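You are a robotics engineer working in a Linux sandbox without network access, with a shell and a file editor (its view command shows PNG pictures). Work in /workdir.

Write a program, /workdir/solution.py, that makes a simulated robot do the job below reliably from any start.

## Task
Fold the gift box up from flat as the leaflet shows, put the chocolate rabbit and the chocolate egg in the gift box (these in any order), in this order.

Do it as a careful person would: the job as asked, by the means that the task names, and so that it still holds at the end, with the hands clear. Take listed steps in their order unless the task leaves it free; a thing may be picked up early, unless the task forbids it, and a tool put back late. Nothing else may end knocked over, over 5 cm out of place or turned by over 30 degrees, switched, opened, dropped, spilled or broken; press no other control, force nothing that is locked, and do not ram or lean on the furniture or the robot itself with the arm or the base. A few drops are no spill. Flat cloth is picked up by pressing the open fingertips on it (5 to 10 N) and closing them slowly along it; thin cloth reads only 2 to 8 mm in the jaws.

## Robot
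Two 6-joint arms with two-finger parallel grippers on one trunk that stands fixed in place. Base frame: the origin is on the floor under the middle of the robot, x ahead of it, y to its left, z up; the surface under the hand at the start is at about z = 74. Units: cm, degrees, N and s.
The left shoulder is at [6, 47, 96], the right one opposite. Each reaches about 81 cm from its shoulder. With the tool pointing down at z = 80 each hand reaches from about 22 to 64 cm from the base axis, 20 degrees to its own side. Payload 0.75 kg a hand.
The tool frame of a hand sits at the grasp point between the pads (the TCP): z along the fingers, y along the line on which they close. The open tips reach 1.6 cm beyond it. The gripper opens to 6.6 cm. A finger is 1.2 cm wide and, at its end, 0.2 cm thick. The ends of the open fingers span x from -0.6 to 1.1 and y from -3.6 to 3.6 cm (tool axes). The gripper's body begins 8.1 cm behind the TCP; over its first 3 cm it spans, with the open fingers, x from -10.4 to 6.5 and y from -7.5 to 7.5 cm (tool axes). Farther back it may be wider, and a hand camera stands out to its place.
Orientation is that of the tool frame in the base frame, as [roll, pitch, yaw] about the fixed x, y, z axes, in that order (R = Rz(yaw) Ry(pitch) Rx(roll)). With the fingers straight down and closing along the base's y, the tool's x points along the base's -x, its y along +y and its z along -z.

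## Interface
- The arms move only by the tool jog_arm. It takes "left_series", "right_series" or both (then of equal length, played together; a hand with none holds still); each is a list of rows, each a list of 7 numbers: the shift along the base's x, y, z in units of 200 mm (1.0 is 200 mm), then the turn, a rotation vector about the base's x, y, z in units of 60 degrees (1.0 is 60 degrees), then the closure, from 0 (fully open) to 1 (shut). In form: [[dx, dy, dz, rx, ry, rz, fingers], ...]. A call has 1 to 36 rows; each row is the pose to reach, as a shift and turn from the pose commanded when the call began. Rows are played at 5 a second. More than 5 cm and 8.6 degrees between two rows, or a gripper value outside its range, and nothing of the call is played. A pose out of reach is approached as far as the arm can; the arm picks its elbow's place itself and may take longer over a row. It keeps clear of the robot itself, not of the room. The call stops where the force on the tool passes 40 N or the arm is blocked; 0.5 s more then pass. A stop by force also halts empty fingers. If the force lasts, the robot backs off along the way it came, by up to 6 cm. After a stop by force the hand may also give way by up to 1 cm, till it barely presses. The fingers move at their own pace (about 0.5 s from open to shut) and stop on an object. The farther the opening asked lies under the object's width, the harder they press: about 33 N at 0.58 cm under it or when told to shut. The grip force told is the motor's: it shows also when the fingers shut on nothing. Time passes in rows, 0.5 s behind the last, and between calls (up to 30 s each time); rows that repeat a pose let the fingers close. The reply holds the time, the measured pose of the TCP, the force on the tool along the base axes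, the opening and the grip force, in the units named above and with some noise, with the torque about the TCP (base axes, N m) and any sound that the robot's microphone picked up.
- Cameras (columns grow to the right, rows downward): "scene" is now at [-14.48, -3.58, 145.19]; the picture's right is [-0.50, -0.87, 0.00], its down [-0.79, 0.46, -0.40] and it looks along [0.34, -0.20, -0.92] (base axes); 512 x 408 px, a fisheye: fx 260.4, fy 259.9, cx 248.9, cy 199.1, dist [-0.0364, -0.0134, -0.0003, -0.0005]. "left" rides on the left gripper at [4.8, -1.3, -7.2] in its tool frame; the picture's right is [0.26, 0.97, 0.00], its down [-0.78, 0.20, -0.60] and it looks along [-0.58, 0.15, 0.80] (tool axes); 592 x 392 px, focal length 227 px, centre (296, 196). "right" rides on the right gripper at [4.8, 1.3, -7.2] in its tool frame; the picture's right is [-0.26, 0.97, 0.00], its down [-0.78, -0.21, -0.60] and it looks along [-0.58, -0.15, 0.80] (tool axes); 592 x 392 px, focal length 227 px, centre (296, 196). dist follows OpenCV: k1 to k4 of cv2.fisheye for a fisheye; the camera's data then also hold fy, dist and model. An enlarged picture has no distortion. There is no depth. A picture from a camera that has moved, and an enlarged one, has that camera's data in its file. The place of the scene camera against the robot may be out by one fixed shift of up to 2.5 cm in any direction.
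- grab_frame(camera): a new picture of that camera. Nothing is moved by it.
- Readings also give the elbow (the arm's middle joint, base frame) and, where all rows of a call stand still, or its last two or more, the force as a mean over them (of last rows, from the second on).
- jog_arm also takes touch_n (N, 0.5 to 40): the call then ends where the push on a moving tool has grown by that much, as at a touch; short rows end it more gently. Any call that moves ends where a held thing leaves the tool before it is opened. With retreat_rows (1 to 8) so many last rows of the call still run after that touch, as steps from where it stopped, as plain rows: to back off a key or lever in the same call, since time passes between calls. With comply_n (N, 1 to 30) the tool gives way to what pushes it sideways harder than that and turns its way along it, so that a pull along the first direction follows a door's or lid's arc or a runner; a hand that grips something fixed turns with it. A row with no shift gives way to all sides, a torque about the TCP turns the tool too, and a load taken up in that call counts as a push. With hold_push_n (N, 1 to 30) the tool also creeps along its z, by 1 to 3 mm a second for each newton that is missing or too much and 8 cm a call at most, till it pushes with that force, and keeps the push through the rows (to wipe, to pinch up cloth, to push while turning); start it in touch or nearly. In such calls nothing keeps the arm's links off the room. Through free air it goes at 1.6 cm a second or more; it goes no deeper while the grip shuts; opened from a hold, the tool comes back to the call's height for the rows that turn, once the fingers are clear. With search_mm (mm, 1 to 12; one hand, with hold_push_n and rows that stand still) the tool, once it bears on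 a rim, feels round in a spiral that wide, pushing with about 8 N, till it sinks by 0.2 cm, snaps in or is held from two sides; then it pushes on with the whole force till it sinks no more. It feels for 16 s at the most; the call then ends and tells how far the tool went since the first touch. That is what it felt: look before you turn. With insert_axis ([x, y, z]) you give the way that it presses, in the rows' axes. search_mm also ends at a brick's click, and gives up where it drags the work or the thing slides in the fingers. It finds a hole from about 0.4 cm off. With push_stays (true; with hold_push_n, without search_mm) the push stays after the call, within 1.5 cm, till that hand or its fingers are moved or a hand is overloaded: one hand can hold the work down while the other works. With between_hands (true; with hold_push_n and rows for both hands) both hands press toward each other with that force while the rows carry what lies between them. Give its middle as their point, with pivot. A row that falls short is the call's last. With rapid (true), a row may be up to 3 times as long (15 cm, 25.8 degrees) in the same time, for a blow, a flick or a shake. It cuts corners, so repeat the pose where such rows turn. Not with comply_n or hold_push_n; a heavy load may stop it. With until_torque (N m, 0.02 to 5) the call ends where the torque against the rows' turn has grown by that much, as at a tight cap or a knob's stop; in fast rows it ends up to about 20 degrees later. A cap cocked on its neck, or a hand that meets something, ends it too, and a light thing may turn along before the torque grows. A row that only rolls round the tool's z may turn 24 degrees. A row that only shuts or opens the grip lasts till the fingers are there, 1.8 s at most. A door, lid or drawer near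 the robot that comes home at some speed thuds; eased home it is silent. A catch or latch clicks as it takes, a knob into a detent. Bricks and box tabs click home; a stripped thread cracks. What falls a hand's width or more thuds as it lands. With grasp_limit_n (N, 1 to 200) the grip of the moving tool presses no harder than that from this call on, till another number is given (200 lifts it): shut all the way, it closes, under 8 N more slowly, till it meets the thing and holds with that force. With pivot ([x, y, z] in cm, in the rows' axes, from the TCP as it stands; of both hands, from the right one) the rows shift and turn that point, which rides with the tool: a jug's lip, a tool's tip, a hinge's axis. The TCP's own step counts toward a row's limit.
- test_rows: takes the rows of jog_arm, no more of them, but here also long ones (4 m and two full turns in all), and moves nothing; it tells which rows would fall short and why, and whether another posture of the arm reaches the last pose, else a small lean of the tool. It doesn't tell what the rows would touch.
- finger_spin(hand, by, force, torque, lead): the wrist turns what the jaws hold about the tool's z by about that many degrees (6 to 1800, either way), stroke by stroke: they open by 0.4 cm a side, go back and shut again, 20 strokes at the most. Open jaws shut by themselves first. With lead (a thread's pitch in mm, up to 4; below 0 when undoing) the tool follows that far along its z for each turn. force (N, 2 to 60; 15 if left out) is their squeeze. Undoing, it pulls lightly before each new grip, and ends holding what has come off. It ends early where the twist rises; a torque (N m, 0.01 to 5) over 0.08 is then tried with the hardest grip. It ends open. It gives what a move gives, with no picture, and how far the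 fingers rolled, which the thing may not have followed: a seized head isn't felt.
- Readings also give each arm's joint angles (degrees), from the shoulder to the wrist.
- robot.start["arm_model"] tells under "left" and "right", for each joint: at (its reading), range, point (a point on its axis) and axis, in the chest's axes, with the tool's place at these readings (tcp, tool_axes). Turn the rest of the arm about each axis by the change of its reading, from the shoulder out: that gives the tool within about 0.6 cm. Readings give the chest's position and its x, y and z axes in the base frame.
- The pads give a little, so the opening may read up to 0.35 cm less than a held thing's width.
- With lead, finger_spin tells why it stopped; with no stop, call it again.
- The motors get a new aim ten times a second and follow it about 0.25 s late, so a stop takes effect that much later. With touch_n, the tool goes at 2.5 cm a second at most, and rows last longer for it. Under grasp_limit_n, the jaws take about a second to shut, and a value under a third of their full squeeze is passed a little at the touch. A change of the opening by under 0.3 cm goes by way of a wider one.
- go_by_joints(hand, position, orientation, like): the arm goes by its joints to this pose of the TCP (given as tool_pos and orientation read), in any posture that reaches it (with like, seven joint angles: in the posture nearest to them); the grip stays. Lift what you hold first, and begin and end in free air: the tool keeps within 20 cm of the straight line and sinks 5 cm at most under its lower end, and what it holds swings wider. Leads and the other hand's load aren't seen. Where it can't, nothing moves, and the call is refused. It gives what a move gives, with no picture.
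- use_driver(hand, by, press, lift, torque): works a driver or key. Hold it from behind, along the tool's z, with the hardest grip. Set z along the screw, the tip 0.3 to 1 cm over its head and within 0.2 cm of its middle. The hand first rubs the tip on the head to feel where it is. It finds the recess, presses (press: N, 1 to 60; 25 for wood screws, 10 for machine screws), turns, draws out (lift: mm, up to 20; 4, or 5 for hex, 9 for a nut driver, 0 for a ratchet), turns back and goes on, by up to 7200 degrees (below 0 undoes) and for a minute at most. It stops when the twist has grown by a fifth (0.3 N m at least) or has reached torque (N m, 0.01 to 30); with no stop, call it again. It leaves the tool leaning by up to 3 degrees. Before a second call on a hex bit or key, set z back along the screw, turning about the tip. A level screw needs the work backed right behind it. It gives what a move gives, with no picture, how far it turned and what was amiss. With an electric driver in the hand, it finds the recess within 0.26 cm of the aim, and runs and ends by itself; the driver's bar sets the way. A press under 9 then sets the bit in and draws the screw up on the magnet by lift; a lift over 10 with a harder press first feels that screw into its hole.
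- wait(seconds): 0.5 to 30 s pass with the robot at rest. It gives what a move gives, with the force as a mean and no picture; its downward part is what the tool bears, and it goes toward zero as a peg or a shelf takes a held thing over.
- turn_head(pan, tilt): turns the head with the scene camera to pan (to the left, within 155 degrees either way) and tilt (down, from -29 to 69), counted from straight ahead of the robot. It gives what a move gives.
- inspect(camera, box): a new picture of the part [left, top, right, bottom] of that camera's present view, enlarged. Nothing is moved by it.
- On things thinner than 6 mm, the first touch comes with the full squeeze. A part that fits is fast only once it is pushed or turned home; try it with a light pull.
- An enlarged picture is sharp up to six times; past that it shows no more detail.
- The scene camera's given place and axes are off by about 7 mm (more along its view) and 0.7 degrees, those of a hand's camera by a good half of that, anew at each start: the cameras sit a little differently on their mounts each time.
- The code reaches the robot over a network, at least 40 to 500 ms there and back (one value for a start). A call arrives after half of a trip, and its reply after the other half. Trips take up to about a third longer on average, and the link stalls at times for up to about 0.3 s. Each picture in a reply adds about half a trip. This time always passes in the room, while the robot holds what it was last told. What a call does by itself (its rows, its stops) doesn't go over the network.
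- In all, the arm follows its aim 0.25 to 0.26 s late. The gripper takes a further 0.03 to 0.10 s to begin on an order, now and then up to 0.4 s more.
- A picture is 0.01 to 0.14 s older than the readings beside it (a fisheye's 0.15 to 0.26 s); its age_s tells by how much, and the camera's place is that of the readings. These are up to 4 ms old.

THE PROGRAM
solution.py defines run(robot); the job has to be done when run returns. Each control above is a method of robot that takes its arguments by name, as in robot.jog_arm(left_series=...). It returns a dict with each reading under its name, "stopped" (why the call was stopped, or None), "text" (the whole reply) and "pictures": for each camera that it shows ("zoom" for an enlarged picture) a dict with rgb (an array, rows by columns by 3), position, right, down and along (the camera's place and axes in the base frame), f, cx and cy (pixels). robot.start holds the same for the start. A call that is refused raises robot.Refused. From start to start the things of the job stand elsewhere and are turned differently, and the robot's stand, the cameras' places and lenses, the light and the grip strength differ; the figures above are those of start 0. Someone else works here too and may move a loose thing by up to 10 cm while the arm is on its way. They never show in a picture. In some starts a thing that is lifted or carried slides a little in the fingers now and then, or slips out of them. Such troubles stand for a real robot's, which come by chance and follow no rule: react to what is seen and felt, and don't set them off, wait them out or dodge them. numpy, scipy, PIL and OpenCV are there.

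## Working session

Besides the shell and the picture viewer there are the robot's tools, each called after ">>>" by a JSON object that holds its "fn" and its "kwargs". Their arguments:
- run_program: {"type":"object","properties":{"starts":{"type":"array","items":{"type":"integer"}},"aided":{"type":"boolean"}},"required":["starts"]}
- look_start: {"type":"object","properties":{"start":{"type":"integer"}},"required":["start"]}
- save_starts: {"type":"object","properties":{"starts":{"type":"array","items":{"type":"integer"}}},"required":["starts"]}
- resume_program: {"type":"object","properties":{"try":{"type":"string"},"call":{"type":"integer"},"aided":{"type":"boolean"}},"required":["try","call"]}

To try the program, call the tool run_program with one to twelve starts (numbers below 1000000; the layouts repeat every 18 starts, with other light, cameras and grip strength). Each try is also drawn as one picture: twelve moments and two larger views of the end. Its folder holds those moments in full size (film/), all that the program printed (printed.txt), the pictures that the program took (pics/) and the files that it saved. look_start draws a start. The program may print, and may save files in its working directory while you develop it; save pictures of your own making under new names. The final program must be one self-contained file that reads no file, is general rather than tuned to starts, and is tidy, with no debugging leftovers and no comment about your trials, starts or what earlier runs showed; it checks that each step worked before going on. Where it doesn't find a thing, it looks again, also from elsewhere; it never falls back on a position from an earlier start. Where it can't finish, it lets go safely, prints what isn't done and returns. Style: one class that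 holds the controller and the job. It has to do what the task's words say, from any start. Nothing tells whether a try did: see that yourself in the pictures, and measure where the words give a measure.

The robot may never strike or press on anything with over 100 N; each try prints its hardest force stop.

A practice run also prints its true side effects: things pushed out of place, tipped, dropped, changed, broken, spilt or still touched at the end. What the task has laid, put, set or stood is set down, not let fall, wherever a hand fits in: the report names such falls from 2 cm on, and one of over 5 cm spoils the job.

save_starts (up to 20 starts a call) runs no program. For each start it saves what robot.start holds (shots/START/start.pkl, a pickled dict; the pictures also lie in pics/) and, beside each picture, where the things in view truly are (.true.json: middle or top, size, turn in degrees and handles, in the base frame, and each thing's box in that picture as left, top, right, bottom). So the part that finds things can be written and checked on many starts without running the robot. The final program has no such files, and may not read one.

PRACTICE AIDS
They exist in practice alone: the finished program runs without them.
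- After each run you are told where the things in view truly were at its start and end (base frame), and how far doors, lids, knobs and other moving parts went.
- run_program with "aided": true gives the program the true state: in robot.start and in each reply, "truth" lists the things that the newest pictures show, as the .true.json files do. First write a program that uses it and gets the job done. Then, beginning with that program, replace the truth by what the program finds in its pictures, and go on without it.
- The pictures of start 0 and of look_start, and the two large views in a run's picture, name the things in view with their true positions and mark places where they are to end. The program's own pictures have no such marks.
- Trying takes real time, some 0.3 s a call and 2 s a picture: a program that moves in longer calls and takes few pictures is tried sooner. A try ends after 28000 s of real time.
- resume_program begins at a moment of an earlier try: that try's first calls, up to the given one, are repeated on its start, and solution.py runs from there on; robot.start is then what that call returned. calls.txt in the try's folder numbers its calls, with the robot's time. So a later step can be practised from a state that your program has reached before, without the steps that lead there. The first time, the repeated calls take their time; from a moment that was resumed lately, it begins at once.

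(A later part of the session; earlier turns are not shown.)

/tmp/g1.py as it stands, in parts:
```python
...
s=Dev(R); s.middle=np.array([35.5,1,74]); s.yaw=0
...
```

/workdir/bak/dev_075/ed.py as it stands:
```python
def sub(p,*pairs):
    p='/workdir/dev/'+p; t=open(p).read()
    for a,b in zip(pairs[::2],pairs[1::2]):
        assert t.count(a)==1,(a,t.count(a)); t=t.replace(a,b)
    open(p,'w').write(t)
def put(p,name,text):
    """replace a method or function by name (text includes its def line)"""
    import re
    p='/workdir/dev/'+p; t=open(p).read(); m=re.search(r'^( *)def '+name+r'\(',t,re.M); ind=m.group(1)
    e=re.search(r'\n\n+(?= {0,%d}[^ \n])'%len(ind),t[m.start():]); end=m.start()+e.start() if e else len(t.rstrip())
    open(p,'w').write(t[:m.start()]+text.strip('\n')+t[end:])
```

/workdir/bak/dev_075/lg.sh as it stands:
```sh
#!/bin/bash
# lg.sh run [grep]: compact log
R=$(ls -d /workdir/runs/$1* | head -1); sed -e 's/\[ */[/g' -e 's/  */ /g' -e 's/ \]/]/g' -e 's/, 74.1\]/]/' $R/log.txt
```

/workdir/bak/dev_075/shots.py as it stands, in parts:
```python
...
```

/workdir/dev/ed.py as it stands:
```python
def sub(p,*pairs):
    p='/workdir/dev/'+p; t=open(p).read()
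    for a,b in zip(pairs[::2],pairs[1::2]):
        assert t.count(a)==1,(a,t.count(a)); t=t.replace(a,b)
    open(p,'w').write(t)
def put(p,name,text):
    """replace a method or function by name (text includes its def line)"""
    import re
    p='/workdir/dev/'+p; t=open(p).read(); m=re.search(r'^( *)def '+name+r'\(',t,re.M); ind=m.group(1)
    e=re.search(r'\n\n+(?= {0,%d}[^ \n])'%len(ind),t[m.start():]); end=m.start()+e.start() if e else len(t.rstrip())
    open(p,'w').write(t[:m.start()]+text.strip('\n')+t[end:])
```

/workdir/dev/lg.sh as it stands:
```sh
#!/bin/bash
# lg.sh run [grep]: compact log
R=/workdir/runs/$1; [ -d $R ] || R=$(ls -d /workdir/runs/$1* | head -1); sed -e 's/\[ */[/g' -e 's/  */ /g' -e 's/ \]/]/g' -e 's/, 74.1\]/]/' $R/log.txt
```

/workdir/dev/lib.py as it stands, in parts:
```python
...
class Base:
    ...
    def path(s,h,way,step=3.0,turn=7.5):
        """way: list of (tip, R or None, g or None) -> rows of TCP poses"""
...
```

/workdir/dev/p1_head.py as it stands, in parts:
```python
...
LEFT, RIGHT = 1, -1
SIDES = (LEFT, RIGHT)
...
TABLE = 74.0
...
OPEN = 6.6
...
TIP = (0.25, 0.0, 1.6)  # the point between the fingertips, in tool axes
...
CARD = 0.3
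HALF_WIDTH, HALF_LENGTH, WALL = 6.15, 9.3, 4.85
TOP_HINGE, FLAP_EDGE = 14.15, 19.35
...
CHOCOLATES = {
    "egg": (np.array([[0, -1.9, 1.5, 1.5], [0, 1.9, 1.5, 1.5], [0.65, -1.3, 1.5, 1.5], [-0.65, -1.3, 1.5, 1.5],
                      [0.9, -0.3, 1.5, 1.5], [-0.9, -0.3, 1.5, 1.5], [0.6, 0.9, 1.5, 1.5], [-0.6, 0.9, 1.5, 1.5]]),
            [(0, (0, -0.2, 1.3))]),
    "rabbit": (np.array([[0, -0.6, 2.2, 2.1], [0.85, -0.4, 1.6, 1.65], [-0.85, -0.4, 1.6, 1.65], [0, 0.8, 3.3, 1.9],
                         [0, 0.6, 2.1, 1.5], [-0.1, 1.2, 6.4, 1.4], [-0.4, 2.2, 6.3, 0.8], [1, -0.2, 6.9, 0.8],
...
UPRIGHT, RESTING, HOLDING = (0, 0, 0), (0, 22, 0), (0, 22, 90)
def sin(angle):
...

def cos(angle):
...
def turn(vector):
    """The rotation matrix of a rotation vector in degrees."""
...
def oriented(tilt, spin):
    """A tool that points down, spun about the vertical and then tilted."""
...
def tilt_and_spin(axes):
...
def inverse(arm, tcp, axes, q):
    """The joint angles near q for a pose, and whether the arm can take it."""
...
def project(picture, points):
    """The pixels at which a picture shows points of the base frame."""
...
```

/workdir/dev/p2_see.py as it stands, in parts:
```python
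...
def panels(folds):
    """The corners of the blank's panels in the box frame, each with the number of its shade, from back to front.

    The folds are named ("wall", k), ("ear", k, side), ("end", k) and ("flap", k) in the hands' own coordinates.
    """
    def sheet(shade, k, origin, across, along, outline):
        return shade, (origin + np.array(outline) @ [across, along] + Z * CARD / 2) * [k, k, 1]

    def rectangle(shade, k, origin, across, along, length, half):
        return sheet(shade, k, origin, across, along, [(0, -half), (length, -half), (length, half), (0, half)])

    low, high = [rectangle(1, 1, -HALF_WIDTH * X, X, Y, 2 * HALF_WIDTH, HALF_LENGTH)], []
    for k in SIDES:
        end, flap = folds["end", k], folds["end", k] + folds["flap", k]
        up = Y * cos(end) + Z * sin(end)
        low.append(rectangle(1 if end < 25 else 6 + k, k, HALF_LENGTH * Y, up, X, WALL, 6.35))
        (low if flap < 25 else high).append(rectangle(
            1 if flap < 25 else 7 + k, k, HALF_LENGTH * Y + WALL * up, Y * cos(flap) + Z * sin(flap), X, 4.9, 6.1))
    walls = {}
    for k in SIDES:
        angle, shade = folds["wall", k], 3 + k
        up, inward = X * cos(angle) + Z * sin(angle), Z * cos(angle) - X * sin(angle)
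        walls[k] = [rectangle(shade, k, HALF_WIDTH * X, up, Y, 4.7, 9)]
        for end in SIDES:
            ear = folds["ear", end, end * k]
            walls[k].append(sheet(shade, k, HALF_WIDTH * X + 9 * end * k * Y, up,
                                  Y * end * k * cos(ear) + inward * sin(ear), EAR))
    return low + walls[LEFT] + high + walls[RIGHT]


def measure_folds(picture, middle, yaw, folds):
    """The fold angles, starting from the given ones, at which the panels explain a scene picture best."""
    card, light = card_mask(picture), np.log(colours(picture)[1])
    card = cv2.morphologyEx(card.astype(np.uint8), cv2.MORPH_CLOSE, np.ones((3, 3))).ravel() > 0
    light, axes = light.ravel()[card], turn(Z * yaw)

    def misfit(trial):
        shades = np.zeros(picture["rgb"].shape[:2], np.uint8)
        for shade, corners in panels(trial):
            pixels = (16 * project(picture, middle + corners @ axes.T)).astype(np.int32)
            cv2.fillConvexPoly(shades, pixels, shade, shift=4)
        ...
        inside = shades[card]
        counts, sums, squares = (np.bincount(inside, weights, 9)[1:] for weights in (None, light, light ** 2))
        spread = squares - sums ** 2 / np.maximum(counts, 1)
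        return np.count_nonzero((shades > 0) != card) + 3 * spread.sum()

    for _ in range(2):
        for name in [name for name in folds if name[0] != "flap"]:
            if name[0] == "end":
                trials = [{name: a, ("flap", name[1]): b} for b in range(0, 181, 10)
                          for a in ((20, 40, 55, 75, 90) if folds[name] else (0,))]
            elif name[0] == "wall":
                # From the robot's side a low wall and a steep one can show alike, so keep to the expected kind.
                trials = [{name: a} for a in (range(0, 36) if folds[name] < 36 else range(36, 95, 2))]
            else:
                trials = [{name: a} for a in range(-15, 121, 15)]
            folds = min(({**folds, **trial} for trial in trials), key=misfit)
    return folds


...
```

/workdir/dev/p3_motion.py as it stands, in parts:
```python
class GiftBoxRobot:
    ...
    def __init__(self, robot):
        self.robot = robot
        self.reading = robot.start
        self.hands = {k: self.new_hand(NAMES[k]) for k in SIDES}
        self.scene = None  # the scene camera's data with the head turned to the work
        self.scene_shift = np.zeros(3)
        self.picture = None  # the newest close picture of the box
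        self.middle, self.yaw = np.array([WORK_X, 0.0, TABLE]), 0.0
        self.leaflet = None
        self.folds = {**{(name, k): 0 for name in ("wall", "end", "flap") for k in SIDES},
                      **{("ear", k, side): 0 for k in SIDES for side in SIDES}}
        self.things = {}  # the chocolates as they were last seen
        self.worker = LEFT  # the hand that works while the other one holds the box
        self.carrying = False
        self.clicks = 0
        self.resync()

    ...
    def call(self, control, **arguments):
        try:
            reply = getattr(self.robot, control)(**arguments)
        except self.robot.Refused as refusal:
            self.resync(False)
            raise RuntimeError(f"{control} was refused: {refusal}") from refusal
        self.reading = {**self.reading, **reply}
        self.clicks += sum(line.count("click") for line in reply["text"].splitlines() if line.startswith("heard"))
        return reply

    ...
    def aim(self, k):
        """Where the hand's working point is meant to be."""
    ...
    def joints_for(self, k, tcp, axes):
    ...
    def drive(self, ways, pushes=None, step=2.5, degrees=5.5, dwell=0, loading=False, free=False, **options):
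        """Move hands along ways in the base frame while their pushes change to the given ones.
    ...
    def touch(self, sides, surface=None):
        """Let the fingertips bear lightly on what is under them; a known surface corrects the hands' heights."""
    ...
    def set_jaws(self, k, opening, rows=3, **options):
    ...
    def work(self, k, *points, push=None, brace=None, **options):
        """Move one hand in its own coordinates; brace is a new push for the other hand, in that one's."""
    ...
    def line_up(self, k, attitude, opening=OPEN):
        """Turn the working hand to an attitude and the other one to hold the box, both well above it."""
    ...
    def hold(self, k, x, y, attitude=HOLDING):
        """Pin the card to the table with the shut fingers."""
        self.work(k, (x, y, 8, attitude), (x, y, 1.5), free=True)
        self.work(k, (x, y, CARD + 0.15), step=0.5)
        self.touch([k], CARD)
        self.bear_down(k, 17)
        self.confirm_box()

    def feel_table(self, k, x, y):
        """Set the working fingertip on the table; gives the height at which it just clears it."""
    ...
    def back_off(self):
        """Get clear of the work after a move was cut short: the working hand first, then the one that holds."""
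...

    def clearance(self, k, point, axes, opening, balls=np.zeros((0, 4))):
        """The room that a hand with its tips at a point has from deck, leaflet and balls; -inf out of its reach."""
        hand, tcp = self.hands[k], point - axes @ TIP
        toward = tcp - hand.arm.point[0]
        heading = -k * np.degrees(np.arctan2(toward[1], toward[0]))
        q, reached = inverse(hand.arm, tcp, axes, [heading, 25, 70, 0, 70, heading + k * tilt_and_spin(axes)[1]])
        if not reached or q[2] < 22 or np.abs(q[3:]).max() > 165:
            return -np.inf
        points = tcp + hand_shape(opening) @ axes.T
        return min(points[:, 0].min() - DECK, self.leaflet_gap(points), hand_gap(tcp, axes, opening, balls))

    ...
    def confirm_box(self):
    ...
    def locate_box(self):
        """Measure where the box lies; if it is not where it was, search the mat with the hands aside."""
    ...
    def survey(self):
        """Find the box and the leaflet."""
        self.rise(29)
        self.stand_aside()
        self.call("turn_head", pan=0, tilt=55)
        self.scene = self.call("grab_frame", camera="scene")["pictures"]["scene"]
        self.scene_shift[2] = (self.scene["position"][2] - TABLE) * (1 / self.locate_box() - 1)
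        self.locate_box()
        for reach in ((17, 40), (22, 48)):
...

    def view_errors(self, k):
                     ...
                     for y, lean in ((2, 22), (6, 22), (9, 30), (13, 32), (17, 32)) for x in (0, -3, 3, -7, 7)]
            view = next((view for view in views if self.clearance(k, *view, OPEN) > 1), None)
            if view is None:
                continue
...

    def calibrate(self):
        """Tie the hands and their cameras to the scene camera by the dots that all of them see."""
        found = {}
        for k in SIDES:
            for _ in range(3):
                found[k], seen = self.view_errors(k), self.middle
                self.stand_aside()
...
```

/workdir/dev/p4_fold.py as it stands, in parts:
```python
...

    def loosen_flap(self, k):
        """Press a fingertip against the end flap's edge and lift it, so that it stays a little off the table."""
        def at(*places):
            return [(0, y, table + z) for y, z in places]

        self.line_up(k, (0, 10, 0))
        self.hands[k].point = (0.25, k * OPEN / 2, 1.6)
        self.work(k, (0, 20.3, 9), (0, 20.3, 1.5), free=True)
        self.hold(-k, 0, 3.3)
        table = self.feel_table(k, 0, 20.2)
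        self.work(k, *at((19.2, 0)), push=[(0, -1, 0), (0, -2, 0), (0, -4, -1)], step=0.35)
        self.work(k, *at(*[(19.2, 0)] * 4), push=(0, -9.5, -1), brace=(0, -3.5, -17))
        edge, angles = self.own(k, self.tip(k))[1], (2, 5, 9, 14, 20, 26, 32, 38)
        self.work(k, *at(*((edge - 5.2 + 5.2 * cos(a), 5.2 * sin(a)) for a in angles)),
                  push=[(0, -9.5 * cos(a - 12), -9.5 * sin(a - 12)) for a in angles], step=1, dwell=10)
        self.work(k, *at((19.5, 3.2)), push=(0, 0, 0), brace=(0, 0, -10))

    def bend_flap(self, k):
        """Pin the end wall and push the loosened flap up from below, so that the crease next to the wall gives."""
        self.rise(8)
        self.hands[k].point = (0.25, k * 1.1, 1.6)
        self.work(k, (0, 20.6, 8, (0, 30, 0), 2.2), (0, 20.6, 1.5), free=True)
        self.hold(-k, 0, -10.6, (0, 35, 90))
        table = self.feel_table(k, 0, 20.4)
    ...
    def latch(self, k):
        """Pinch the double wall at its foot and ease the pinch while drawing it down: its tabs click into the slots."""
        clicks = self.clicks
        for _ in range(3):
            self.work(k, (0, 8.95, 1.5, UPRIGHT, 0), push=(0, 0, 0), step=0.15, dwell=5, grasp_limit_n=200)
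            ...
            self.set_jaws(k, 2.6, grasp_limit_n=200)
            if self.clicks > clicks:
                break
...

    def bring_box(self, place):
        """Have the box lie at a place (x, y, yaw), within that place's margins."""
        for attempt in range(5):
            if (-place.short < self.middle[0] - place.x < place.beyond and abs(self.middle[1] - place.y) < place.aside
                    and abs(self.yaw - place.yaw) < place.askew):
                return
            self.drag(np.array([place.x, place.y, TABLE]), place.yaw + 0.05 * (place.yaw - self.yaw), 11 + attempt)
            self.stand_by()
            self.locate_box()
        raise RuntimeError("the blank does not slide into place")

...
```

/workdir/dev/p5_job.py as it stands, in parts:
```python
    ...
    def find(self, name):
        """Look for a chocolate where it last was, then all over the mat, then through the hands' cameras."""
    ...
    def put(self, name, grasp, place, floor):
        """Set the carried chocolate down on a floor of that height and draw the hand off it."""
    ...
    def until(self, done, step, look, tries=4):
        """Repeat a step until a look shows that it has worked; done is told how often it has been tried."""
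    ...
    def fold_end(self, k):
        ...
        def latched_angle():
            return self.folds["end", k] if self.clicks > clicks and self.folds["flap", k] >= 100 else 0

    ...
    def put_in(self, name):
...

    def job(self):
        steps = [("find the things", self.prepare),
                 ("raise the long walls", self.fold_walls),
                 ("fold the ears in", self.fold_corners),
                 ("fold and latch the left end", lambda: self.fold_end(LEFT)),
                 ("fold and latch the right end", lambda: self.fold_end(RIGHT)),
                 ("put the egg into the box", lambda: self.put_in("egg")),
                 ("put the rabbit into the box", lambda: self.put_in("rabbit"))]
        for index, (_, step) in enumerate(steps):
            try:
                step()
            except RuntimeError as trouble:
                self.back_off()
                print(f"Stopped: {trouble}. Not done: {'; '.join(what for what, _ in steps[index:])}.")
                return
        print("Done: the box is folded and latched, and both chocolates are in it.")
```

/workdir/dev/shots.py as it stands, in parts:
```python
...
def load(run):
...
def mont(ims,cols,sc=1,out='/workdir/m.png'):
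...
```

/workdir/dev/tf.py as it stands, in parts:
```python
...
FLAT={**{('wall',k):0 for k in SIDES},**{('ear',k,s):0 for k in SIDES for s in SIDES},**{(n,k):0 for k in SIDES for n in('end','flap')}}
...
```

```bash
cd /workdir; dev/lg.sh 084_start9 | cut -c1-160; cat /tmp/g1.py; python3 - <<'E'
import json,glob
for i in range(18):
    T=json.load(open(sorted(glob.glob(f'/workdir/shots/{i}/**/*scene.true.json',recursive=True))[0]))
    T=T if isinstance(T,list) else T.get('things',T)
    print(i,[(t['centre'][:2],round(t['yaw']%180-90)) for t in T if t['name']=='gift box'],end='; ')
E
```

```text
== survey[] #0
#1 l[-7.8 0.1 29.1] e[0.1 -0. 0.1] F26 w6.6 r[-5.1 42.5 29.4] e[0.1 -0. 0.4] F8 w6.6 egg=[59.6, -42.6, 75.5]-170,0 rabbit=[39.0, 18.4, 77.9]144,0 box=[39.5, -16
#2 l[-3.7 38.9 27.] e[-0.2 -0.1 0.] F14 w6.6 r[3.6 39.1 27.3] e[0.1 0.1 0.3] F13 w6.6
#6 look [39.9 -16.1] -6.1 scale 1.002 err [0.4 -0.1] -1.1 
#7 look [39.8 -16.1] -6.1 scale 0.999 err [0.3 -0.1] -1.1 
== calibrate[] #8
#9 l[-7. 0.9 12.] e[0.1 -0.3 2.] F16 w6.6
#11 l[-7.4 1.7 8.8] e[-0.2 0.4 -1.2] F35 w6.6
#12 l[-7.4 1.7 8.8] e[0. 0. 0.] F35 w6.6
ERR calibrate the left hand does not reach that far
== back_off[] #12
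#13 l[-7.5 1.9 7.9] e[-0.2 0.2 -1.] F21 w6.6
#14 l[-7.4 1.9 9.2] e[-0.1 0.2 -0.8] F9 w6.6
#15 r[4.5 23.7 27.3] e[0. 0. 0.] F3 w6.6
#16 l[-7.4 1.8 9.4] e[-0.1 0.1 -0.6] F11 w6.6
#17 l[-7.4 1.8 9.5] e[-0. 0.1 -0.5] F12 w6.6
#18 r[4.6 23.7 27.4] e[0. 0. 0.1] F4 w6.6
import sys; sys.path.insert(0,'/workdir/dev')
exec(''.join(open('/workdir/dev/'+f).read() for f in ['p1_head.py','p2_see.py','p3_motion.py','p4_fold.py','p5_job.py','wrap.py']))
class R: 
    start=pickle.load(open('/workdir/shots/8/start.pkl','rb'))
import os; os.chdir('/tmp')
s=Dev(R); s.middle=np.array([35.5,1,74]); s.yaw=0
def pose(k,place,att,op,point):
    ax=s.facing(k,*att); return (s.spot(k,*place)-ax@np.array(point),ax,op)
0 [([39.7, -4.1], -6)]; 1 [([39.6, 1.8], -30)]; 2 [([33.8, 4.1], 24)]; 3 [([45.9, 3.8], 20)]; 4 [([32.4, -12.6], 6)]; 5 [([41.2, -9.0], -3)]; 6 [([45.7, -3.2], 14)]; 7 [([37.8, 1.4], -15)]; 8 [([36.4, -4.1], -37)]; 9 [([39.5, -16.0], -5)]; 10 [([38.2, -5.5], 8)]; 11 [([36.3, -4.0], 3)]; 12 [([31.0, -7.8], -45)]; 13 [([38.3, -1.2], 21)]; 14 [([43.8, -4.4], -7)]; 15 [([39.2, -5.1], -14)]; 16 [([30.4, -0.4], -23)]; 17 [([36.3, 0.4], 19)]; 
```

```bash
cd /workdir; cat > /tmp/g2.py <<'E'
exec(open('/tmp/g1.py').read())
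def elbow(k,point,axes):
    hand,tcp=s.hands[k],point-axes@TIP; toward=tcp-hand.arm.point[0]; heading=-k*np.degrees(np.arctan2(toward[1],toward[0]))
    q,r=inverse(hand.arm,tcp,axes,[heading,25,70,0,70,heading+k*tilt_and_spin(axes)[1]]); return q,r
print(s.hands[1].arm.range)
for m in ((39.8,-16),(45.7,-3.2),(32.4,-12.6),(35.5,1)):
  for y,lean in ((2, 22), (6, 22), (9, 30), (13, 32), (17, 32)):
    print(m,y,[ '%.0f%s'%(elbow(1,np.array([m[0]+x,m[1]+y,84]),oriented(-X*lean,90))[0][2],'' if elbow(1,np.array([m[0]+x,m[1]+y,84]),oriented(-X*lean,90))[1] else 'x') for x in(0,-3,-7)])
for t,p,a in(('hold',(35.5,4.3,74.3),(22,90)),('crease',(46.4,4.8,74),(25,-90)),('drag9',(39.8,-4.3,74.3),(20,0)),('rabbit',(60,17,76),(0,0))):
    print(t,elbow(1,np.array(p),oriented(-X*a[0],a[1])))
E
python3 /tmp/g2.py
```

```text
[[-175.  175.]
 [-104.   70.]
 [   2.  178.]
 [-175.  175.]
 [-105.  126.]
 [-175.  175.]]
(39.8, -16) 2 ['-7x', '-5x', '32']
(39.8, -16) 6 ['30', '44', '55']
(39.8, -16) 9 ['60', '68', '76']
(39.8, -16) 13 ['75', '81', '89']
(39.8, -16) 17 ['85', '91', '98']
(45.7, -3.2) 2 ['52', '62', '72']
(45.7, -3.2) 6 ['65', '73', '83']
(45.7, -3.2) 9 ['79', '87', '95']
(45.7, -3.2) 13 ['88', '95', '104']
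(45.7, -3.2) 17 ['94', '101', '109']
(32.4, -12.6) 2 ['54', '60', '67']
(32.4, -12.6) 6 ['69', '75', '80']
(32.4, -12.6) 9 ['86', '91', '97']
(32.4, -12.6) 13 ['97', '102', '107']
(32.4, -12.6) 17 ['106', '110', '116']
(35.5, 1) 2 ['90', '95', '101']
(35.5, 1) 6 ['98', '103', '109']
(35.5, 1) 9 ['109', '114', '121']
(35.5, 1) 13 ['116', '122', '128']
(35.5, 1) 17 ['121', '127', '134']
hold (array([ 49.4,  40. ,  94.4,  27.7,  31.7, 117.3]), True)
crease (array([ 39.5,  51.6,  71.4,  27.9,  44.1, -68.6]), True)
drag9 (array([52.2, 57.1, 58.1, 15.9, 50. , 43.5]), True)
rabbit (array([28.9, 82.8,  0.1,  0. , 97.1, 28.9]), False)
```

```bash
cd /workdir; grep -h "heard" runs/07[3-9]*/log.txt runs/08*/log.txt | sort | uniq -c; grep -h "STOP" runs/07[3-9]*/log.txt runs/08*/log.txt | sed -e 's/row [0-9]*//' -e 's/[0-9.]* N//g' | cut -c1-90 | sort | uniq -c; cat dev/brief.py; python3 dev/brief.py 084_start8 | cut -c1-200
```

```text
     10     heard: click, click
      5    STOP stopped in  (left hand): the force on the tool passed its limit at  (the readings 
      5    STOP stopped in  (left hand): the held thing left the tool; the commanded pose is now t
      3    STOP stopped in  (right hand): the force on the tool passed its limit at  (the readings
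      5    STOP stopped in  (right hand): the held thing left the tool; the commanded pose is now 
import sys,re,glob
# one line per step: the range and final value of each hinge that changed, stops and clicks
for R in sorted(glob.glob('/workdir/runs/'+sys.argv[1]+'*')):
    print('##',R.split('/')[-1]); out=[]; cur=None
    for l in open(R+'/log.txt'):
        l=re.sub(r'\s+',' ',l.strip()).replace('[ ','[')
        if l.startswith('=='): cur=[l[3:],{},[]]; out.append(cur); continue
        if cur is None: continue
        for k,v in re.findall(r'\b([A-Z]{2,3})=(-?\d+)',l): cur[1].setdefault(k,[]).append(int(v))
        if re.match(r'STOP|ERR|gap|heard|cal|A,C|note',l): cur[2].append(l[:110].replace('heard','').replace('stopped in ',''))
        m=re.search(r'(rabbit|egg)=\S+ \S+ \S+',l)
        if m: cur[1][m.group(1)]=m.group(0)
        m=re.search(r'look.*err (\[.*?\] \S+)',l)
        if m: cur[1]['err']='e'+m.group(1)
    for n,d,x in out:
        print(n,*[v if isinstance(v,str) else f"{k}={str(max(v))+'>' if max(v)>v[-1]+3 else ''}{v[-1]}" for k,v in d.items()],*dict.fromkeys(x))
## 084_start8
survey[] #0 egg=[49.3, -38.0, 75.5]-99,0 e[-1.7 0.8] 0.1
calibrate[] #8 e[0. -0.] 0.1
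park['rabbit'] #33
pick['rabbit'] #35 rabbit=[46.5, 41.7, 79.8]-30,1
put['rabbit', 0] #43 rabbit=[46.4, 41.5, 77.9]-30,0 e[0. -0.] 0.1
drag[11] #52 e[0.1 -0. ] -0.3
drag[12] #63 e[0.1 -0. ] -0.0
crease[1] #74 BW=33>8 FW=5>1 LOW=2 ROW=2 e[0. -0.] 0.1
drag[11] #97 LOW=0 ROW=0 STOP row 4 (left hand): the force on the tool passed its limit at 40 N (the readings are from after ERR drag row 4 (left hand): the force on the tool passed its limit at 40 N 
back_off[] #104 e[-0. 0.] 0.6
crease[-1] #113 BW=21>13 FW=31>9 e[0.1 -0. ] 0.4
raise_wall[-1] #136 BW=142>87 LBE=-13 RBE=-13 e[-0. -0.] -0.0 gap -0.3
drag[11] #160 e[0. -0.] 0.2
drag[12] #171 e[0.1 -0. ] 0.4
raise_wall[1] #182 FW=143>88 LFE=-18 RFE=-18 e[-0. -0.] 0.1 gap -0.2 gap -0.3
drag[11] #206 e[0. -0.1] 0.3
loosen_flap[1] #217 RIW=27>9 RWT=20>6
bend_flap[1] #232 RIW=25>8 RWT=73>35 e[0. -0.] -0.2 gap -0.2
loosen_flap[-1] #257 LIW=18>5 LWT=26>9
bend_flap[-1] #272 LWT=82>39 LIW=16>3 e[-0. -0.] 0.5
fold_ears[1, [1, -1]] #297 RFE=167>73 FW=79>71 RBE=163>90 BW=93>76 LFE=-14 e[-0. -0.] 0.6
fold_ears[-1, [-1, 1]] #326 FW=82>76 LFE=166>72 BW=89>77 LBE=162>89 e[0.1 -0. ] 0.5
right_walls[-1] #355 BW=89 FW=87 LBE=106>89 LFE=109>92 e[0. -0.1] 0.6
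curl_flap[1] #377 RIW=18>12 RWT=144>87 ROW=6>0 RFE=99>92 RBE=99>90 BW=87 e[0.1 -0. ] 0.5
lift_end[1] #408 RIW=10 RWT=82>69 ROW=45>20
roll_end[1] #414 ROW=89 RWT=100>91 RBE=97>90 RFE=97>90 RIW=70
latch[1] #426 RIW=110>96 ROW=90 RWT=84 e[0.1 0. ] 0.2 : click, click
curl_flap[-1] #437 LWT=147>88 RIW=95 LIW=12>6 LOW=0 LBE=96>89 LFE=96>92 e[-0. -0.] 0.3
lift_end[-1] #468 LWT=85>72 LIW=5 LOW=43>19
roll_end[-1] #474 LOW=89 LWT=99>91 LIW=71 LFE=90 STOP row 5 (right hand): the held thing left the tool; the commanded pose is now the measured one
latch[-1] #487 LIW=109>96 LWT=82 e[0. -0.] 0.1 : click, click
stow['egg'] #500
pick['egg'] #500 egg=[37.1, -2.8, 82.1]-90,1
put['egg'] #510 egg=[37.1, -2.9, 75.8]-90,0
stow['rabbit'] #521
pick['rabbit'] #521 rabbit=[37.6, 5.4, 85.1]1,4
put['rabbit'] #531 rabbit=[37.8, 5.8, 78.2]0,0
stow['rabbit'] #540
pick['rabbit'] #540 rabbit=[37.5, 4.1, 85.2]-1,0
put['rabbit'] #571 rabbit=[37.3, 4.6, 78.3]-1,0
stow['rabbit'] #580
pick['rabbit'] #580 rabbit=[37.8, 4.6, 85.2]-10,0
put['rabbit'] #604 rabbit=[37.7, 4.8, 78.2]-10,1
stow['rabbit'] #613
pick['rabbit'] #613 ERR pick the rabbit is not where it seemed to be ERR stow the rabbit is not where it seemed to be
back_off[] #635
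```

```bash
cd /workdir; for r in 084_start8 084_start12 084_start16; do echo $r; dev/lg.sh $r | awk '/^==/{f=($2 ~ /^drag/)} f' | grep -E "^==|box=|look|STOP" | sed -e 's/ w0.0//g' -e 's/the force on.*limit//' -e 's/(the read.*//' -e 's/ err.*box=/ box=/'| cut -c1-150; done
```

```text
084_start8
== drag[11] #52
#59 l[-13.5 15. 0.2] e[0.2 0.6 -0.1] F17 r[-0.7 4.3 0.4] e[0.2 0.5 0.1] F34 box=[35.1, 3.8]85,0
#60 l[0.3 12. 0.3] e[0.3 0.3 -0.] F14 r[0.1 11.7 0.5] e[0.1 -0. 0.1] F17 box=[35.2, 4.1]86,0
#63 look [35.3 4.1] -4.3 scale 1.000 err [0.1 -0.] -0.3 
== drag[12] #63
#74 look [35.1 3.9] -3.0 scale 1.001 err [0.1 -0.] -0.0 
== drag[11] #97
 STOP stopped in row 4 (left hand):  at 40 N 
#104 l[1.2 11.5 0.6] e[0. 0. 0.] F6 r[-1.5 11.7 0.4] e[0. 0. 0.] F14 box=[36.5, 4.2, 74.2]89,0
== drag[11] #160
#167 l[-2.4 11.6 0.4] e[0.2 0.3 -0.] F18 r[2.1 12.4 0.4] e[-0.5 0.3 -0.] F21 box=[35.3, 4.2]91,0
#171 look [35.3 4.2] 1.2 scale 1.001 err [0. -0.] 0.2 
== drag[12] #171
#178 l[-0.3 11.7 0.4] e[0.3 0.2 -0.] F18 r[0.9 12.2 0.4] e[-0.2 0.3 0.] F20 box=[34.9, 4.2]90,0
#182 look [34.9 4.2] 0.4 scale 1.001 err [0.1 -0.] 0.4 
== drag[11] #206
#213 l[1.4 9.1 0.4] e[0.1 0.5 -0.] F30 r[0.1 14.6 0.3] e[0.5 -0.2 -0.1] F17 box=[35.5, 1.5]89,0
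#217 look [35.7 1.2] -0.7 scale 1.002 err [0. -0.1] 0.3 
084_start12
== drag[11] #75
#79 l[-2.4 11.5 0.5] e[0.1 -0.2 0.2] F7 r[-4.2 11.8 0.5] e[0.3 0.1 0.2] F21 box=[31.3, -7.6, 74.2]45,0
#82 l[-19.5 13.6 0.3] e[-0.1 0.1 -0.1] F12 r[-3.9 -5.4 0.2] e[-0.1 0.3 -0.2] F30 box=[31.6, 3.3]92,0
#86 look [31.3 3.] 3.7 scale 1.000 err [-0.4 -0.3] 0.7 
== drag[11] #109
#116 l[4.5 12.1 0.3] e[-0.6 0. -0.1] F28 r[-5.8 11. 0.3] e[0.6 -0.3 -0.1] F32 box=[36.1, 4.1]96,0
#117 l[0.2 11.6 0.4] e[0.2 -0.1 0.] F13 r[-0.1 11.7 0.4] e[-0.1 -0. 0.] F14 box=[36.7, 4.0]96,0
#120 look [36.3 3.8] 6.6 scale 0.999 err [-0.4 -0.2] 0.6 
== drag[11] #167
#172 l[-0.1 11.6 0.3] e[-0.1 -0. -0.] F12 r[0.1 11.8 0.1] e[0.1 0. -0.2] F16 box=[37.0, 4.4]96,0
#174 l[-5.2 12.5 0.4] e[0.4 0.5 0.1] F14 r[4.7 11.9 0.4] e[-0.6 0.6 0.1] F21 box=[33.1, 4.1]97,0
#178 look [32.6 3.9] 7.3 scale 1.001 err [-0.4 -0.3] 1.3 
== drag[12] #178
#185 l[-1.5 12.3 0.4] e[0.2 0.3 0.] F14 r[1. 11.7 0.4] e[-0.5 0.3 0.] F21 box=[32.2, 4.1]97,0
#189 look [31.7 3.8] 7.2 scale 1.001 err [-0.4 -0.4] 1.2 
== drag[11] #213
 STOP stopped in row 4 (left hand):  at 40 N 
#220 l[1.9 10.1 0.4] e[0. 0. 0.] F14 r[-0.4 13.1 0.4] e[0. 0. 0.] F7 box=[33.3, 3.0]94,0
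== drag[11] #229
#236 l[2.8 9.5 0.3] e[-0.6 -0.1 -0.] F31 r[-1. 13.5 0.3] e[0.5 -0.3 -0.1] F14 box=[35.2, 1.5]90,0
#237 l[-0.1 11.4 0.4] e[-0.1 -0.3 0.] F13 r[0.2 11.7 0.4] e[0.2 0. 0.] F9 box=[35.6, 1.4]90,0
#240 look [35.3 1.1] 0.3 scale 1.000 err [-0.3 -0.3] 0.3 
== drag[11] #454
#461 l[0.3 3.8 0.6] e[-0.2 -0.4 -0.] F17 r[-0.9 3. 0.5] e[1.2 -0.2 -0.1] F29 box=[34.6, 1.2]78,0 LWT=50
#462 l[0.3 3.6 0.6] e[0.3 -0.2 0.1] F6 r[0.1 3.7 0.6] e[0.1 -0.1 0.] F15 box=[35.0, 1.2]78,0
#465 look [34.7 1.] -10.8 scale 1.001 err [-0.3 -0.3] 1.2 
== drag[12] #465
#476 look [34.7 1.2] -10.5 scale 1.000 err [-0.4 -0.2] 0.5 
== drag[13] #476
#487 look [34.9 1.1] -10.2 scale 1.000 err [-0.3 -0.2] 0.8 
== drag[14] #487
#495 l[0.2 3.6 0.6] e[0.2 -0.2 0.1] F5 r[0.3 3.6 0.6] e[0.3 -0.2 0.] F16 box=[35.3, 1.3]80,0
#498 look [35. 1.] -9.6 scale 1.000 err [-0.3 -0.3] 0.4 
== drag[15] #498
#506 l[0.1 3.7 0.6] e[0.1 -0.1 0.1] F13 r[0.1 3.8 0.6] e[0.1 0. 0.] F15 box=[35.6, 1.2, 74.2]80,0
#509 look [35.3 0.9] -9.0 scale 1.000 err [-0.3 -0.3] 1.0 
== drag[11] #518
#526 l[0. 3.8 0.7] e[0. -0. 0.1] F18 r[-0.1 3.9 0.6] e[-0.1 0.1 0.] F11 box=[36.0, 1.3]81,0
#529 look [35.6 1.] -8.7 scale 1.000 err [-0.4 -0.3] 1.3 
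== drag[12] #529
#540 look [35.7 1.] -8.7 scale 1.001 err [-0.4 -0.2] 0.3 
== drag[13] #540
#551 look [35.8 0.8] -8.6 scale 1.001 err [-0.4 -0.3] 0.4 
== drag[14] #551
#556 l[0.4 3.4 0.6] e[0.4 -0.4 0.3] F18 r[-0.1 3.6 0.5] e[-0.1 -0.2 0.2] F15 box=[36.3, 1.1]81,0
#562 look [36. 0.9] -8.5 scale 1.001 err [-0.3 -0.2] 0.5 
== drag[15] #562
#573 look [36. 0.9] -8.4 scale 1.001 err [-0.4 -0.2] 0.6 
== drag[11] #582
#593 look [36. 0.8] -8.3 scale 1.001 err [-0.4 -0.3] 0.7 
== drag[12] #593
#604 look [36. 0.9] -8.0 scale 1.001 err [-0.3 -0.3] 1.0 
== drag[13] #604
#615 look [36. 0.7] -8.0 scale 1.000 err [-0.4 -0.3] 1.0 
== drag[14] #615
#626 look [36. 0.7] -7.8 scale 1.001 err [-0.4 -0.2] 1.2 
== drag[15] #626
#637 look [36. 0.6] -7.7 scale 1.001 err [-0.4 -0.3] 0.3 
084_start16
== drag[11] #52
#59 l[-3.7 15.7 0.5] e[0.3 0.4 0.1] F15 r[-7.8 4.7 0.4] e[0.7 0.3 -0.] F30 box=[34.6, 3.7]-86,0
#63 look [34.4 4.] 5.4 scale 1.000 err [-0.4 0.2] 0.4 
== drag[11] #86
#90 l[0.2 11.5 0.7] e[0.2 -0.2 0.4] F17 r[0. 11.6 0.4] e[0. -0.1 0.1] F6 box=[34.9, 3.2, 74.2]-84,0 ROW=0
#93 l[1.7 11.6 0.4] e[-0.4 -0.1 -0.] F26 r[-2.1 11.5 0.3] e[0.8 -0.2 -0.] F32 box=[36.7, 3.4]-83,0
#94 l[0.1 11.6 0.4] e[0.1 -0.1 0.] F12 r[-0. 11.7 0.4] e[-0. -0. 0.1] F8 box=[37.3, 3.4, 74.2]-82,0
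#97 look [36.9 3.6] 7.5 scale 0.999 err [-0.4 0.2] 0.5 
== drag[11] #144
#151 l[-2.8 12.2 0.4] e[0.3 0.1 0.] F15 r[2.9 11.7 0.4] e[-0.3 0.3 -0.] F19 box=[35.3, 3.8]-82,0
#155 look [34.8 4.] 8.6 scale 1.001 err [-0.4 0.2] -0.4 
== drag[11] #179
#183 l[-0.1 11.5 0.7] e[-0.1 -0.2 0.4] F20 r[0. 11.6 0.4] e[0. -0.1 0.1] F8 box=[35.2, 3.7]-80,0
#186 l[2.2 8.5 0.3] e[-0.3 0.2 -0.1] F29 r[1.8 14.7 0.3] e[-0. -0.1 -0.] F18 box=[35.9, 0.9]-89,0
#190 look [35.6 1.] 0.6 scale 1.002 err [-0.4 0.2] -0.4 
```

```bash
cd /workdir; python3 - <<'E'
import sys; sys.path.insert(0,'/workdir/dev')
from ed import *
sub('p2_see.py','''        (low if flap < 25 else high).append(rectangle(
            1 if flap < 25 else 7 + k, k, HALF_LENGTH * Y + WALL * up, Y * cos(flap) + Z * sin(flap), X, 4.9, 6.1))''',
'''        (low if flap < 25 else high).append(rectangle(
            7 + k, k, HALF_LENGTH * Y + WALL * up, Y * cos(flap) + Z * sin(flap), X, 5.3, HALF_WIDTH))''',
'for b in range(0, 181, 10)','for b in range(0, 181, 5)')
E
cat > /tmp/tf4.py <<'E'
import sys,time; sys.path.insert(0,'/workdir/dev')
from tf import *
D=pickle.load(open('/tmp/looks.pkl','rb')); R={}; t=time.process_time()
for s in D:
    T=s['T']; F=measure_folds(s['pic'],s['mid'],s['yaw'],{n:(90 if T[n]>40 and n[0] in('wall','ear') else 20*(n[0]=='end' and T[n]>10)) for n in FLAT})
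    for n in F: R.setdefault(n[:2] if n[0]=='wall' else n[0],[]).append((round(T[n]),F[n]))
print((time.process_time()-t)/len(D))
for n,r in R.items():
    r=np.array(r); o=str(n)
    for a,b in((-30,3),(3,7),(7,20),(20,55),(55,70),(70,82),(82,130),(130,200)):
        q=r[(r[:,0]>=a)&(r[:,0]<b)]
        if len(q): e=q[:,1]-q[:,0]; o+=f'  [{a},{b}) n{len(q)} {e.min():.0f}..{np.median(e):.0f}..{e.max():.0f}'
    print(o)
    if n[0]=='wall': print(sorted({tuple(map(int,x)) for x in r if x[0]<20}))
E
python3 /tmp/tf4.py
```

```text
1.4485510541724138
('wall', 1)  [-30,3) n10 0..1..3  [7,20) n14 0..2..4  [70,82) n13 -1..1..2  [82,130) n50 -2..0..3
[(0, 2), (1, 1), (1, 2), (1, 4), (9, 9), (9, 10), (9, 11), (9, 12), (10, 11), (10, 13), (10, 14)]
('wall', -1)  [-30,3) n1 0..0..0  [7,20) n16 1..4..12  [70,82) n15 -1..0..1  [82,130) n55 -2..1..2
[(0, 0), (8, 9), (9, 10), (9, 11), (9, 13), (9, 14), (10, 11), (10, 14), (10, 22), (12, 14), (12, 22), (13, 17), (14, 17), (14, 18), (16, 19)]
ear  [-30,3) n216 -8..0..114  [70,82) n23 -5..2..33  [82,130) n103 -15..0..32
end  [-30,3) n155 -1..0..0  [20,55) n5 -2..2..3  [82,130) n14 1..1..1
flap  [-30,3) n111 -1..-1..4  [3,7) n1 -6..-6..-6  [7,20) n2 -5..0..6  [20,55) n34 -2..2..8  [55,70) n4 1..2..2  [82,130) n8 -27..-8..81  [130,200) n14 -49..-19..-9
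```

```bash
cd /workdir; cat > /tmp/tf5.py <<'E'
import sys,time; sys.path.insert(0,'/workdir/dev')
from tf import *
D=pickle.load(open('/tmp/looks.pkl','rb')); ims=[]
for s in D:
    T=s['T']
    if min(T['wall',1],T['wall',-1])<50: continue
    F=measure_folds(s['pic'],s['mid'],s['yaw'],{n:(90 if T[n]>40 and n[0] in('wall','ear') else 20*(n[0]=='end' and T[n]>10)) for n in FLAT})
    bad=[(n,round(T[n]),F[n]) for n in F if abs(T[n]-F[n])>(20 if n[0]=='ear' else 9) and not(T[n]>130 and F[n]>110)]
    if bad:
        print(s['run'],s['n'],s['tag'][:14],bad,[round(T['end',k]) for k in SIDES]); p=s['pic']; im=p['rgb'].copy()
        for _,c in panels(F): cv2.polylines(im,[(16*project(p,s['mid']+c@turn(Z*s['yaw']).T)).astype(np.int32)],True,(0,0,255),1,cv2.LINE_AA,4)
        if any(b[0][0]=='flap' or b[1]<10 for b in bad): ims.append(im[130:380])
mont(ims[:9],3,0.9)
E
python3 /tmp/tf5.py
```

```text
075_start3 208 raise_wall[1] [(('ear', -1, -1), -24, 90)] [0, 0]
075_start3 288 right_walls[-1 [(('ear', 1, 1), 72, 105)] [0, 0]
075_start12 234 raise_wall[1] [(('ear', 1, 1), -35, -15), (('ear', -1, -1), -35, 105)] [0, 0]
075_start12 271 back_off[] [(('ear', 1, 1), 95, 120), (('ear', -1, -1), -35, -15)] [0, 0]
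075_start12 288 back_off[] [(('ear', 1, 1), 95, 120)] [0, 0]
075_start12 306 back_off[] [(('ear', 1, 1), 95, 120)] [0, 0]
075_start12 318 back_off[] [(('ear', 1, 1), 95, 120)] [0, 0]
075_start8 352 latch[1] [(('ear', 1, -1), 88, 120), (('flap', 1), 122, 95)] [52, 1]
075_start8 381 back_off[] [(('flap', 1), 116, 90)] [52, 1]
075_start8 410 back_off[] [(('flap', 1), 102, 85)] [53, 1]
075_start8 440 back_off[] [(('flap', 1), 102, 85)] [54, 0]
084_start8 399 curl_flap[1] [(('ear', 1, 1), 92, 120), (('flap', 1), 99, 180)] [0, 0]
```

View /workdir/m.png

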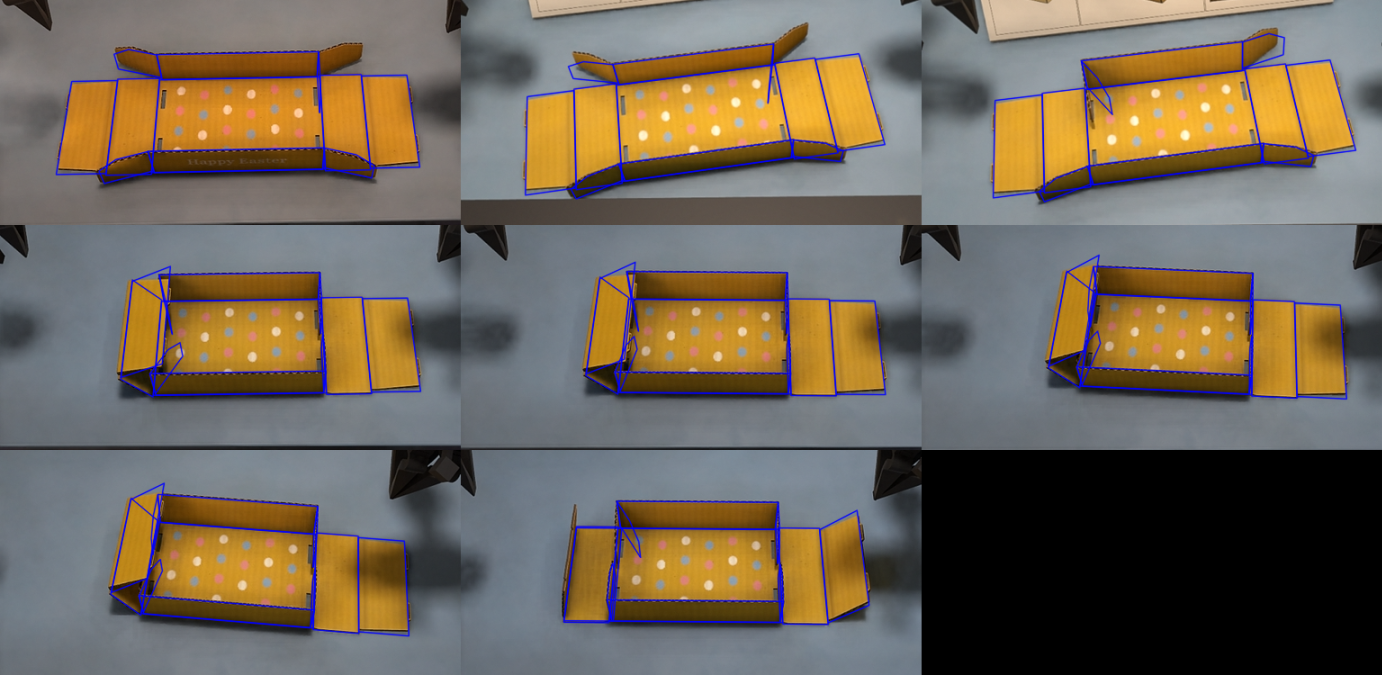

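```bash
cd /workdir/dev; python3 - <<'E'
from ed import *
sub('p2_see.py','''                trials = [{name: a, ("flap", name[1]): b} for b in range(0, 181, 5)
                          for a in ((20, 40, 55, 75, 90) if folds[name] else (0,))]
            elif name[0] == "wall":
                # From the robot's side a low wall and a steep one can show alike, so keep to the expected kind.
''','''                ends, most = ((20, 40, 55, 75, 90), 180) if folds[name] else ((0,), 110)
                trials = [{name: a, ("flap", name[1]): b} for a in ends for b in range(0, most + 1, 5)]
            elif name[0] == "wall":
''','''range(-15, 121, 15)]''','''range(-45, 31 if folds[name] < 45 else 121, 15)]''',
'''    """The fold angles, starting from the given ones, at which the panels explain a scene picture best."""
''','''    """The fold angles at which the panels explain a scene picture best.

    A low panel and a steep one can show alike, so a fold that is expected to be low is only searched there.
    """
''')
sub('p3_motion.py','self.clicks = 0','self.clicks = {k: 0 for k in SIDES}  # of the tabs at each end',
'''        self.clicks += sum(line.count("click") for line in reply["text"].splitlines() if line.startswith("heard"))
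''','''        heard = [line for line in reply["text"].splitlines() if line.startswith("heard")]
        self.clicks[self.worker] += "".join(heard).count("click")
''',
'self.work(k, (x, y, 8, attitude), (x, y, 1.5), free=True)','self.work(k, (x, y, 8, attitude, 0), (x, y, 1.5), free=True)',
'def clearance(self, k, point, axes, opening, balls=np.zeros((0, 4))):','def clearance(self, k, point, axes, opening, balls=np.zeros((0, 4)), elbow=22):',
'q[2] < 22 or','q[2] < elbow or',
'if self.clearance(k, *view, OPEN) > 1)','if self.clearance(k, *view, OPEN, elbow=50) > 1)',
'self.scene_shift[2] = (self.scene["position"][2] - TABLE) * (1 / self.locate_box() - 1)','''scale = self.locate_box()
        self.scene_shift[2] += (self.scene["position"][2] - TABLE) * (1 / scale - 1)''',
'''        found = {}
        for k in SIDES:
''','''        found = {}
        for k in SIDES:
            self.worker = k
''')
put('p4_fold.py','drag','''
    def drag(self, place):
        """Slide the blank to a place with a fingertip on each end wall or, once that is up, on the floor."""
        middle = np.array([place.x - 0.5 * (self.middle[0] > place.x + 0.5), place.y, TABLE])
        yaw = place.yaw + 0.05 * (place.yaw - self.yaw)
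        count = int(max(np.linalg.norm(middle - self.middle), abs(yaw - self.yaw) / 5)) + 2
        poses = list(zip(np.linspace(self.middle, middle, count), np.linspace(self.yaw, yaw, count)))
        tracks, axes = {}, {}
        for k, hand in self.hands.items():
            if self.folds["end", k] > 30:
                grips = [(0, 3.8, oriented(-X * k * 26, 90 * k + self.yaw))]
            elif self.folds["flap", k] > 55:
                grips = [(0, 11.7, oriented(0 * X, 90 * k + self.yaw))]
            else:
                grips = [(x, 11.7, oriented(-X * k * 20, spin * k))
                         for spin, x in product((0, 90), (0, 2.5, -2.5, 4.5, -4.5))]
            options = [([point + turn(Z * angle) @ [x, y * k, CARD] for point, angle in poses], grip)
                       for x, y, grip in grips]
            tracks[k], axes[k] = max(options, key=lambda option: min(
                1.5, *(self.clearance(k, option[0][end], option[1], 0) for end in (0, -1))))
            hand.point = TIP
        self.drive({k: [(tracks[k][0] + 12 * Z, axes[k], 0), (tracks[k][0] + 7 * Z,)] for k in SIDES}, degrees=7)
        self.drive({k: [(tracks[k][0] + 1.2 * Z,)] for k in SIDES}, free=True)
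        self.confirm_box()
        self.drive({k: [(tracks[k][0],)] for k in SIDES}, step=0.5)
        self.touch(SIDES, CARD)
        # A shoulder that rises on the way takes some of the push off the fingertip.
        rising = {k: self.joints_for(k, tracks[k][-1] - axes[k] @ TIP, axes[k])[0][1] < hand.q[1]
                  for k, hand in self.hands.items()}
        self.drive({k: [(None,)] * 2 for k in SIDES}, {k: -10 * Z for k in SIDES}, loading=True)
        self.drive({k: [(np.r_[point[:2], self.aim(k)[2]],) for point in tracks[k][1:]] for k in SIDES},
                   {k: [-(16 if rising[k] else 9) * Z] for k in SIDES}, dwell=2)
        self.middle, self.yaw = middle, yaw
''')
put('p4_fold.py','loosen_flap','''
    def loosen_flap(self, k):
        """Lift the box by its near wall to get a fingertip under the end flap, and bend that off the table."""
        def under(angle):
            return x, TOP_HINGE + 5.2 * cos(angle) - 0.4, table + 5.2 * sin(angle) - 1

        x, wall, angles = -2.5 * k, (6.4 * k, -2), range(14, 51, 6)
        self.line_up(k, (0, 20, 0))
        self.hands[k].point = (0.25, k * OPEN / 2, 1.6)
        self.work(k, (x, 20.6, 9), (x, 20.6, 1.5), free=True)
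        self.work(-k, (*wall, 9, HOLDING, 4), (*wall, 6), free=True)
        self.confirm_box()
        self.work(-k, (*wall, 2.6), free=True)
        self.set_jaws(-k, 0, rows=4, grasp_limit_n=200)
        table = self.feel_table(k, x, 20.5)
        self.work(-k, (*wall, 4.5), step=0.5, dwell=2)
        self.work(k, (x, 20.3, table + 0.15), (x, 18.7, table + 0.2), push=[(0, 0, 0)], step=0.5)
        self.work(-k, (*wall, 2.6), push=(0, 0, -8), step=0.5, dwell=2)
        self.work(k, *map(under, angles), push=[(0, -7 * cos(a - 20), -7 * sin(a - 20)) for a in angles],
                  step=0.3, dwell=10)
        self.work(k, (x, 19.5, 3.2), push=(0, 0, 0), brace=(0, 0, 0))
        self.set_jaws(-k, 3, rows=4)
''')
sub('p4_fold.py','''        clicks = self.clicks
        for _ in range(3):''','''        for _ in range(3):''','if self.clicks > clicks:','if self.clicks[k]:')
put('p4_fold.py','bring_box','''
    def bring_box(self, place):
        """Have the box lie at a place (x, y, yaw), within that place's margins."""
        def there(tried):
            x, y, yaw = np.r_[self.middle[:2] - (place.x, place.y), self.yaw - place.yaw] / (1 + 0.15 * tried)
            return -place.short < x < place.beyond and abs(y) < place.aside and abs(yaw) < place.askew

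        self.until(there, lambda: self.drag(place), self.look, tries=6)
''')
sub('p5_job.py','''if self.clicks > clicks and''','''if self.clicks[k] and''','''        clicks = self.clicks
''','')
put('p5_job.py','prepare','''
    def find_all(self):
        for name in CHOCOLATES:
            self.find(name)
        self.locate_box()
''')
put('p5_job.py','job','''
    def job(self):
        steps = [("find the box", self.survey),
                 ("set the hands by the box", self.calibrate),
                 ("find the chocolates", self.find_all),
                 ("raise the long walls", self.fold_walls),
                 ("fold the ears in", self.fold_corners),
                 ("fold and latch the left end", lambda: self.fold_end(LEFT)),
                 ("fold and latch the right end", lambda: self.fold_end(RIGHT)),
                 ("put the egg into the box", lambda: self.put_in("egg")),
                 ("put the rabbit into the box", lambda: self.put_in("rabbit"))]
        for _ in range(3):
            try:
                while steps:
                    steps[0][1]()
                    steps.pop(0)
                print("Done: the box is folded and latched, and both chocolates are in it.")
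                return
            except RuntimeError as trouble:
                print(f"Could not {steps[0][0]}: {trouble}.")
                self.back_off()
        print(f"Not done: {'; '.join(what for what, _ in steps)}.")
''')
E
grep -n "def oriented" -A3 p1_head.py; ./mk.sh e14
```

```text
83:def oriented(tilt, spin):
84-    """A tool that points down, spun about the vertical and then tilted."""
85-    return turn(tilt) @ turn(Z * spin) @ DOWN
86-
```

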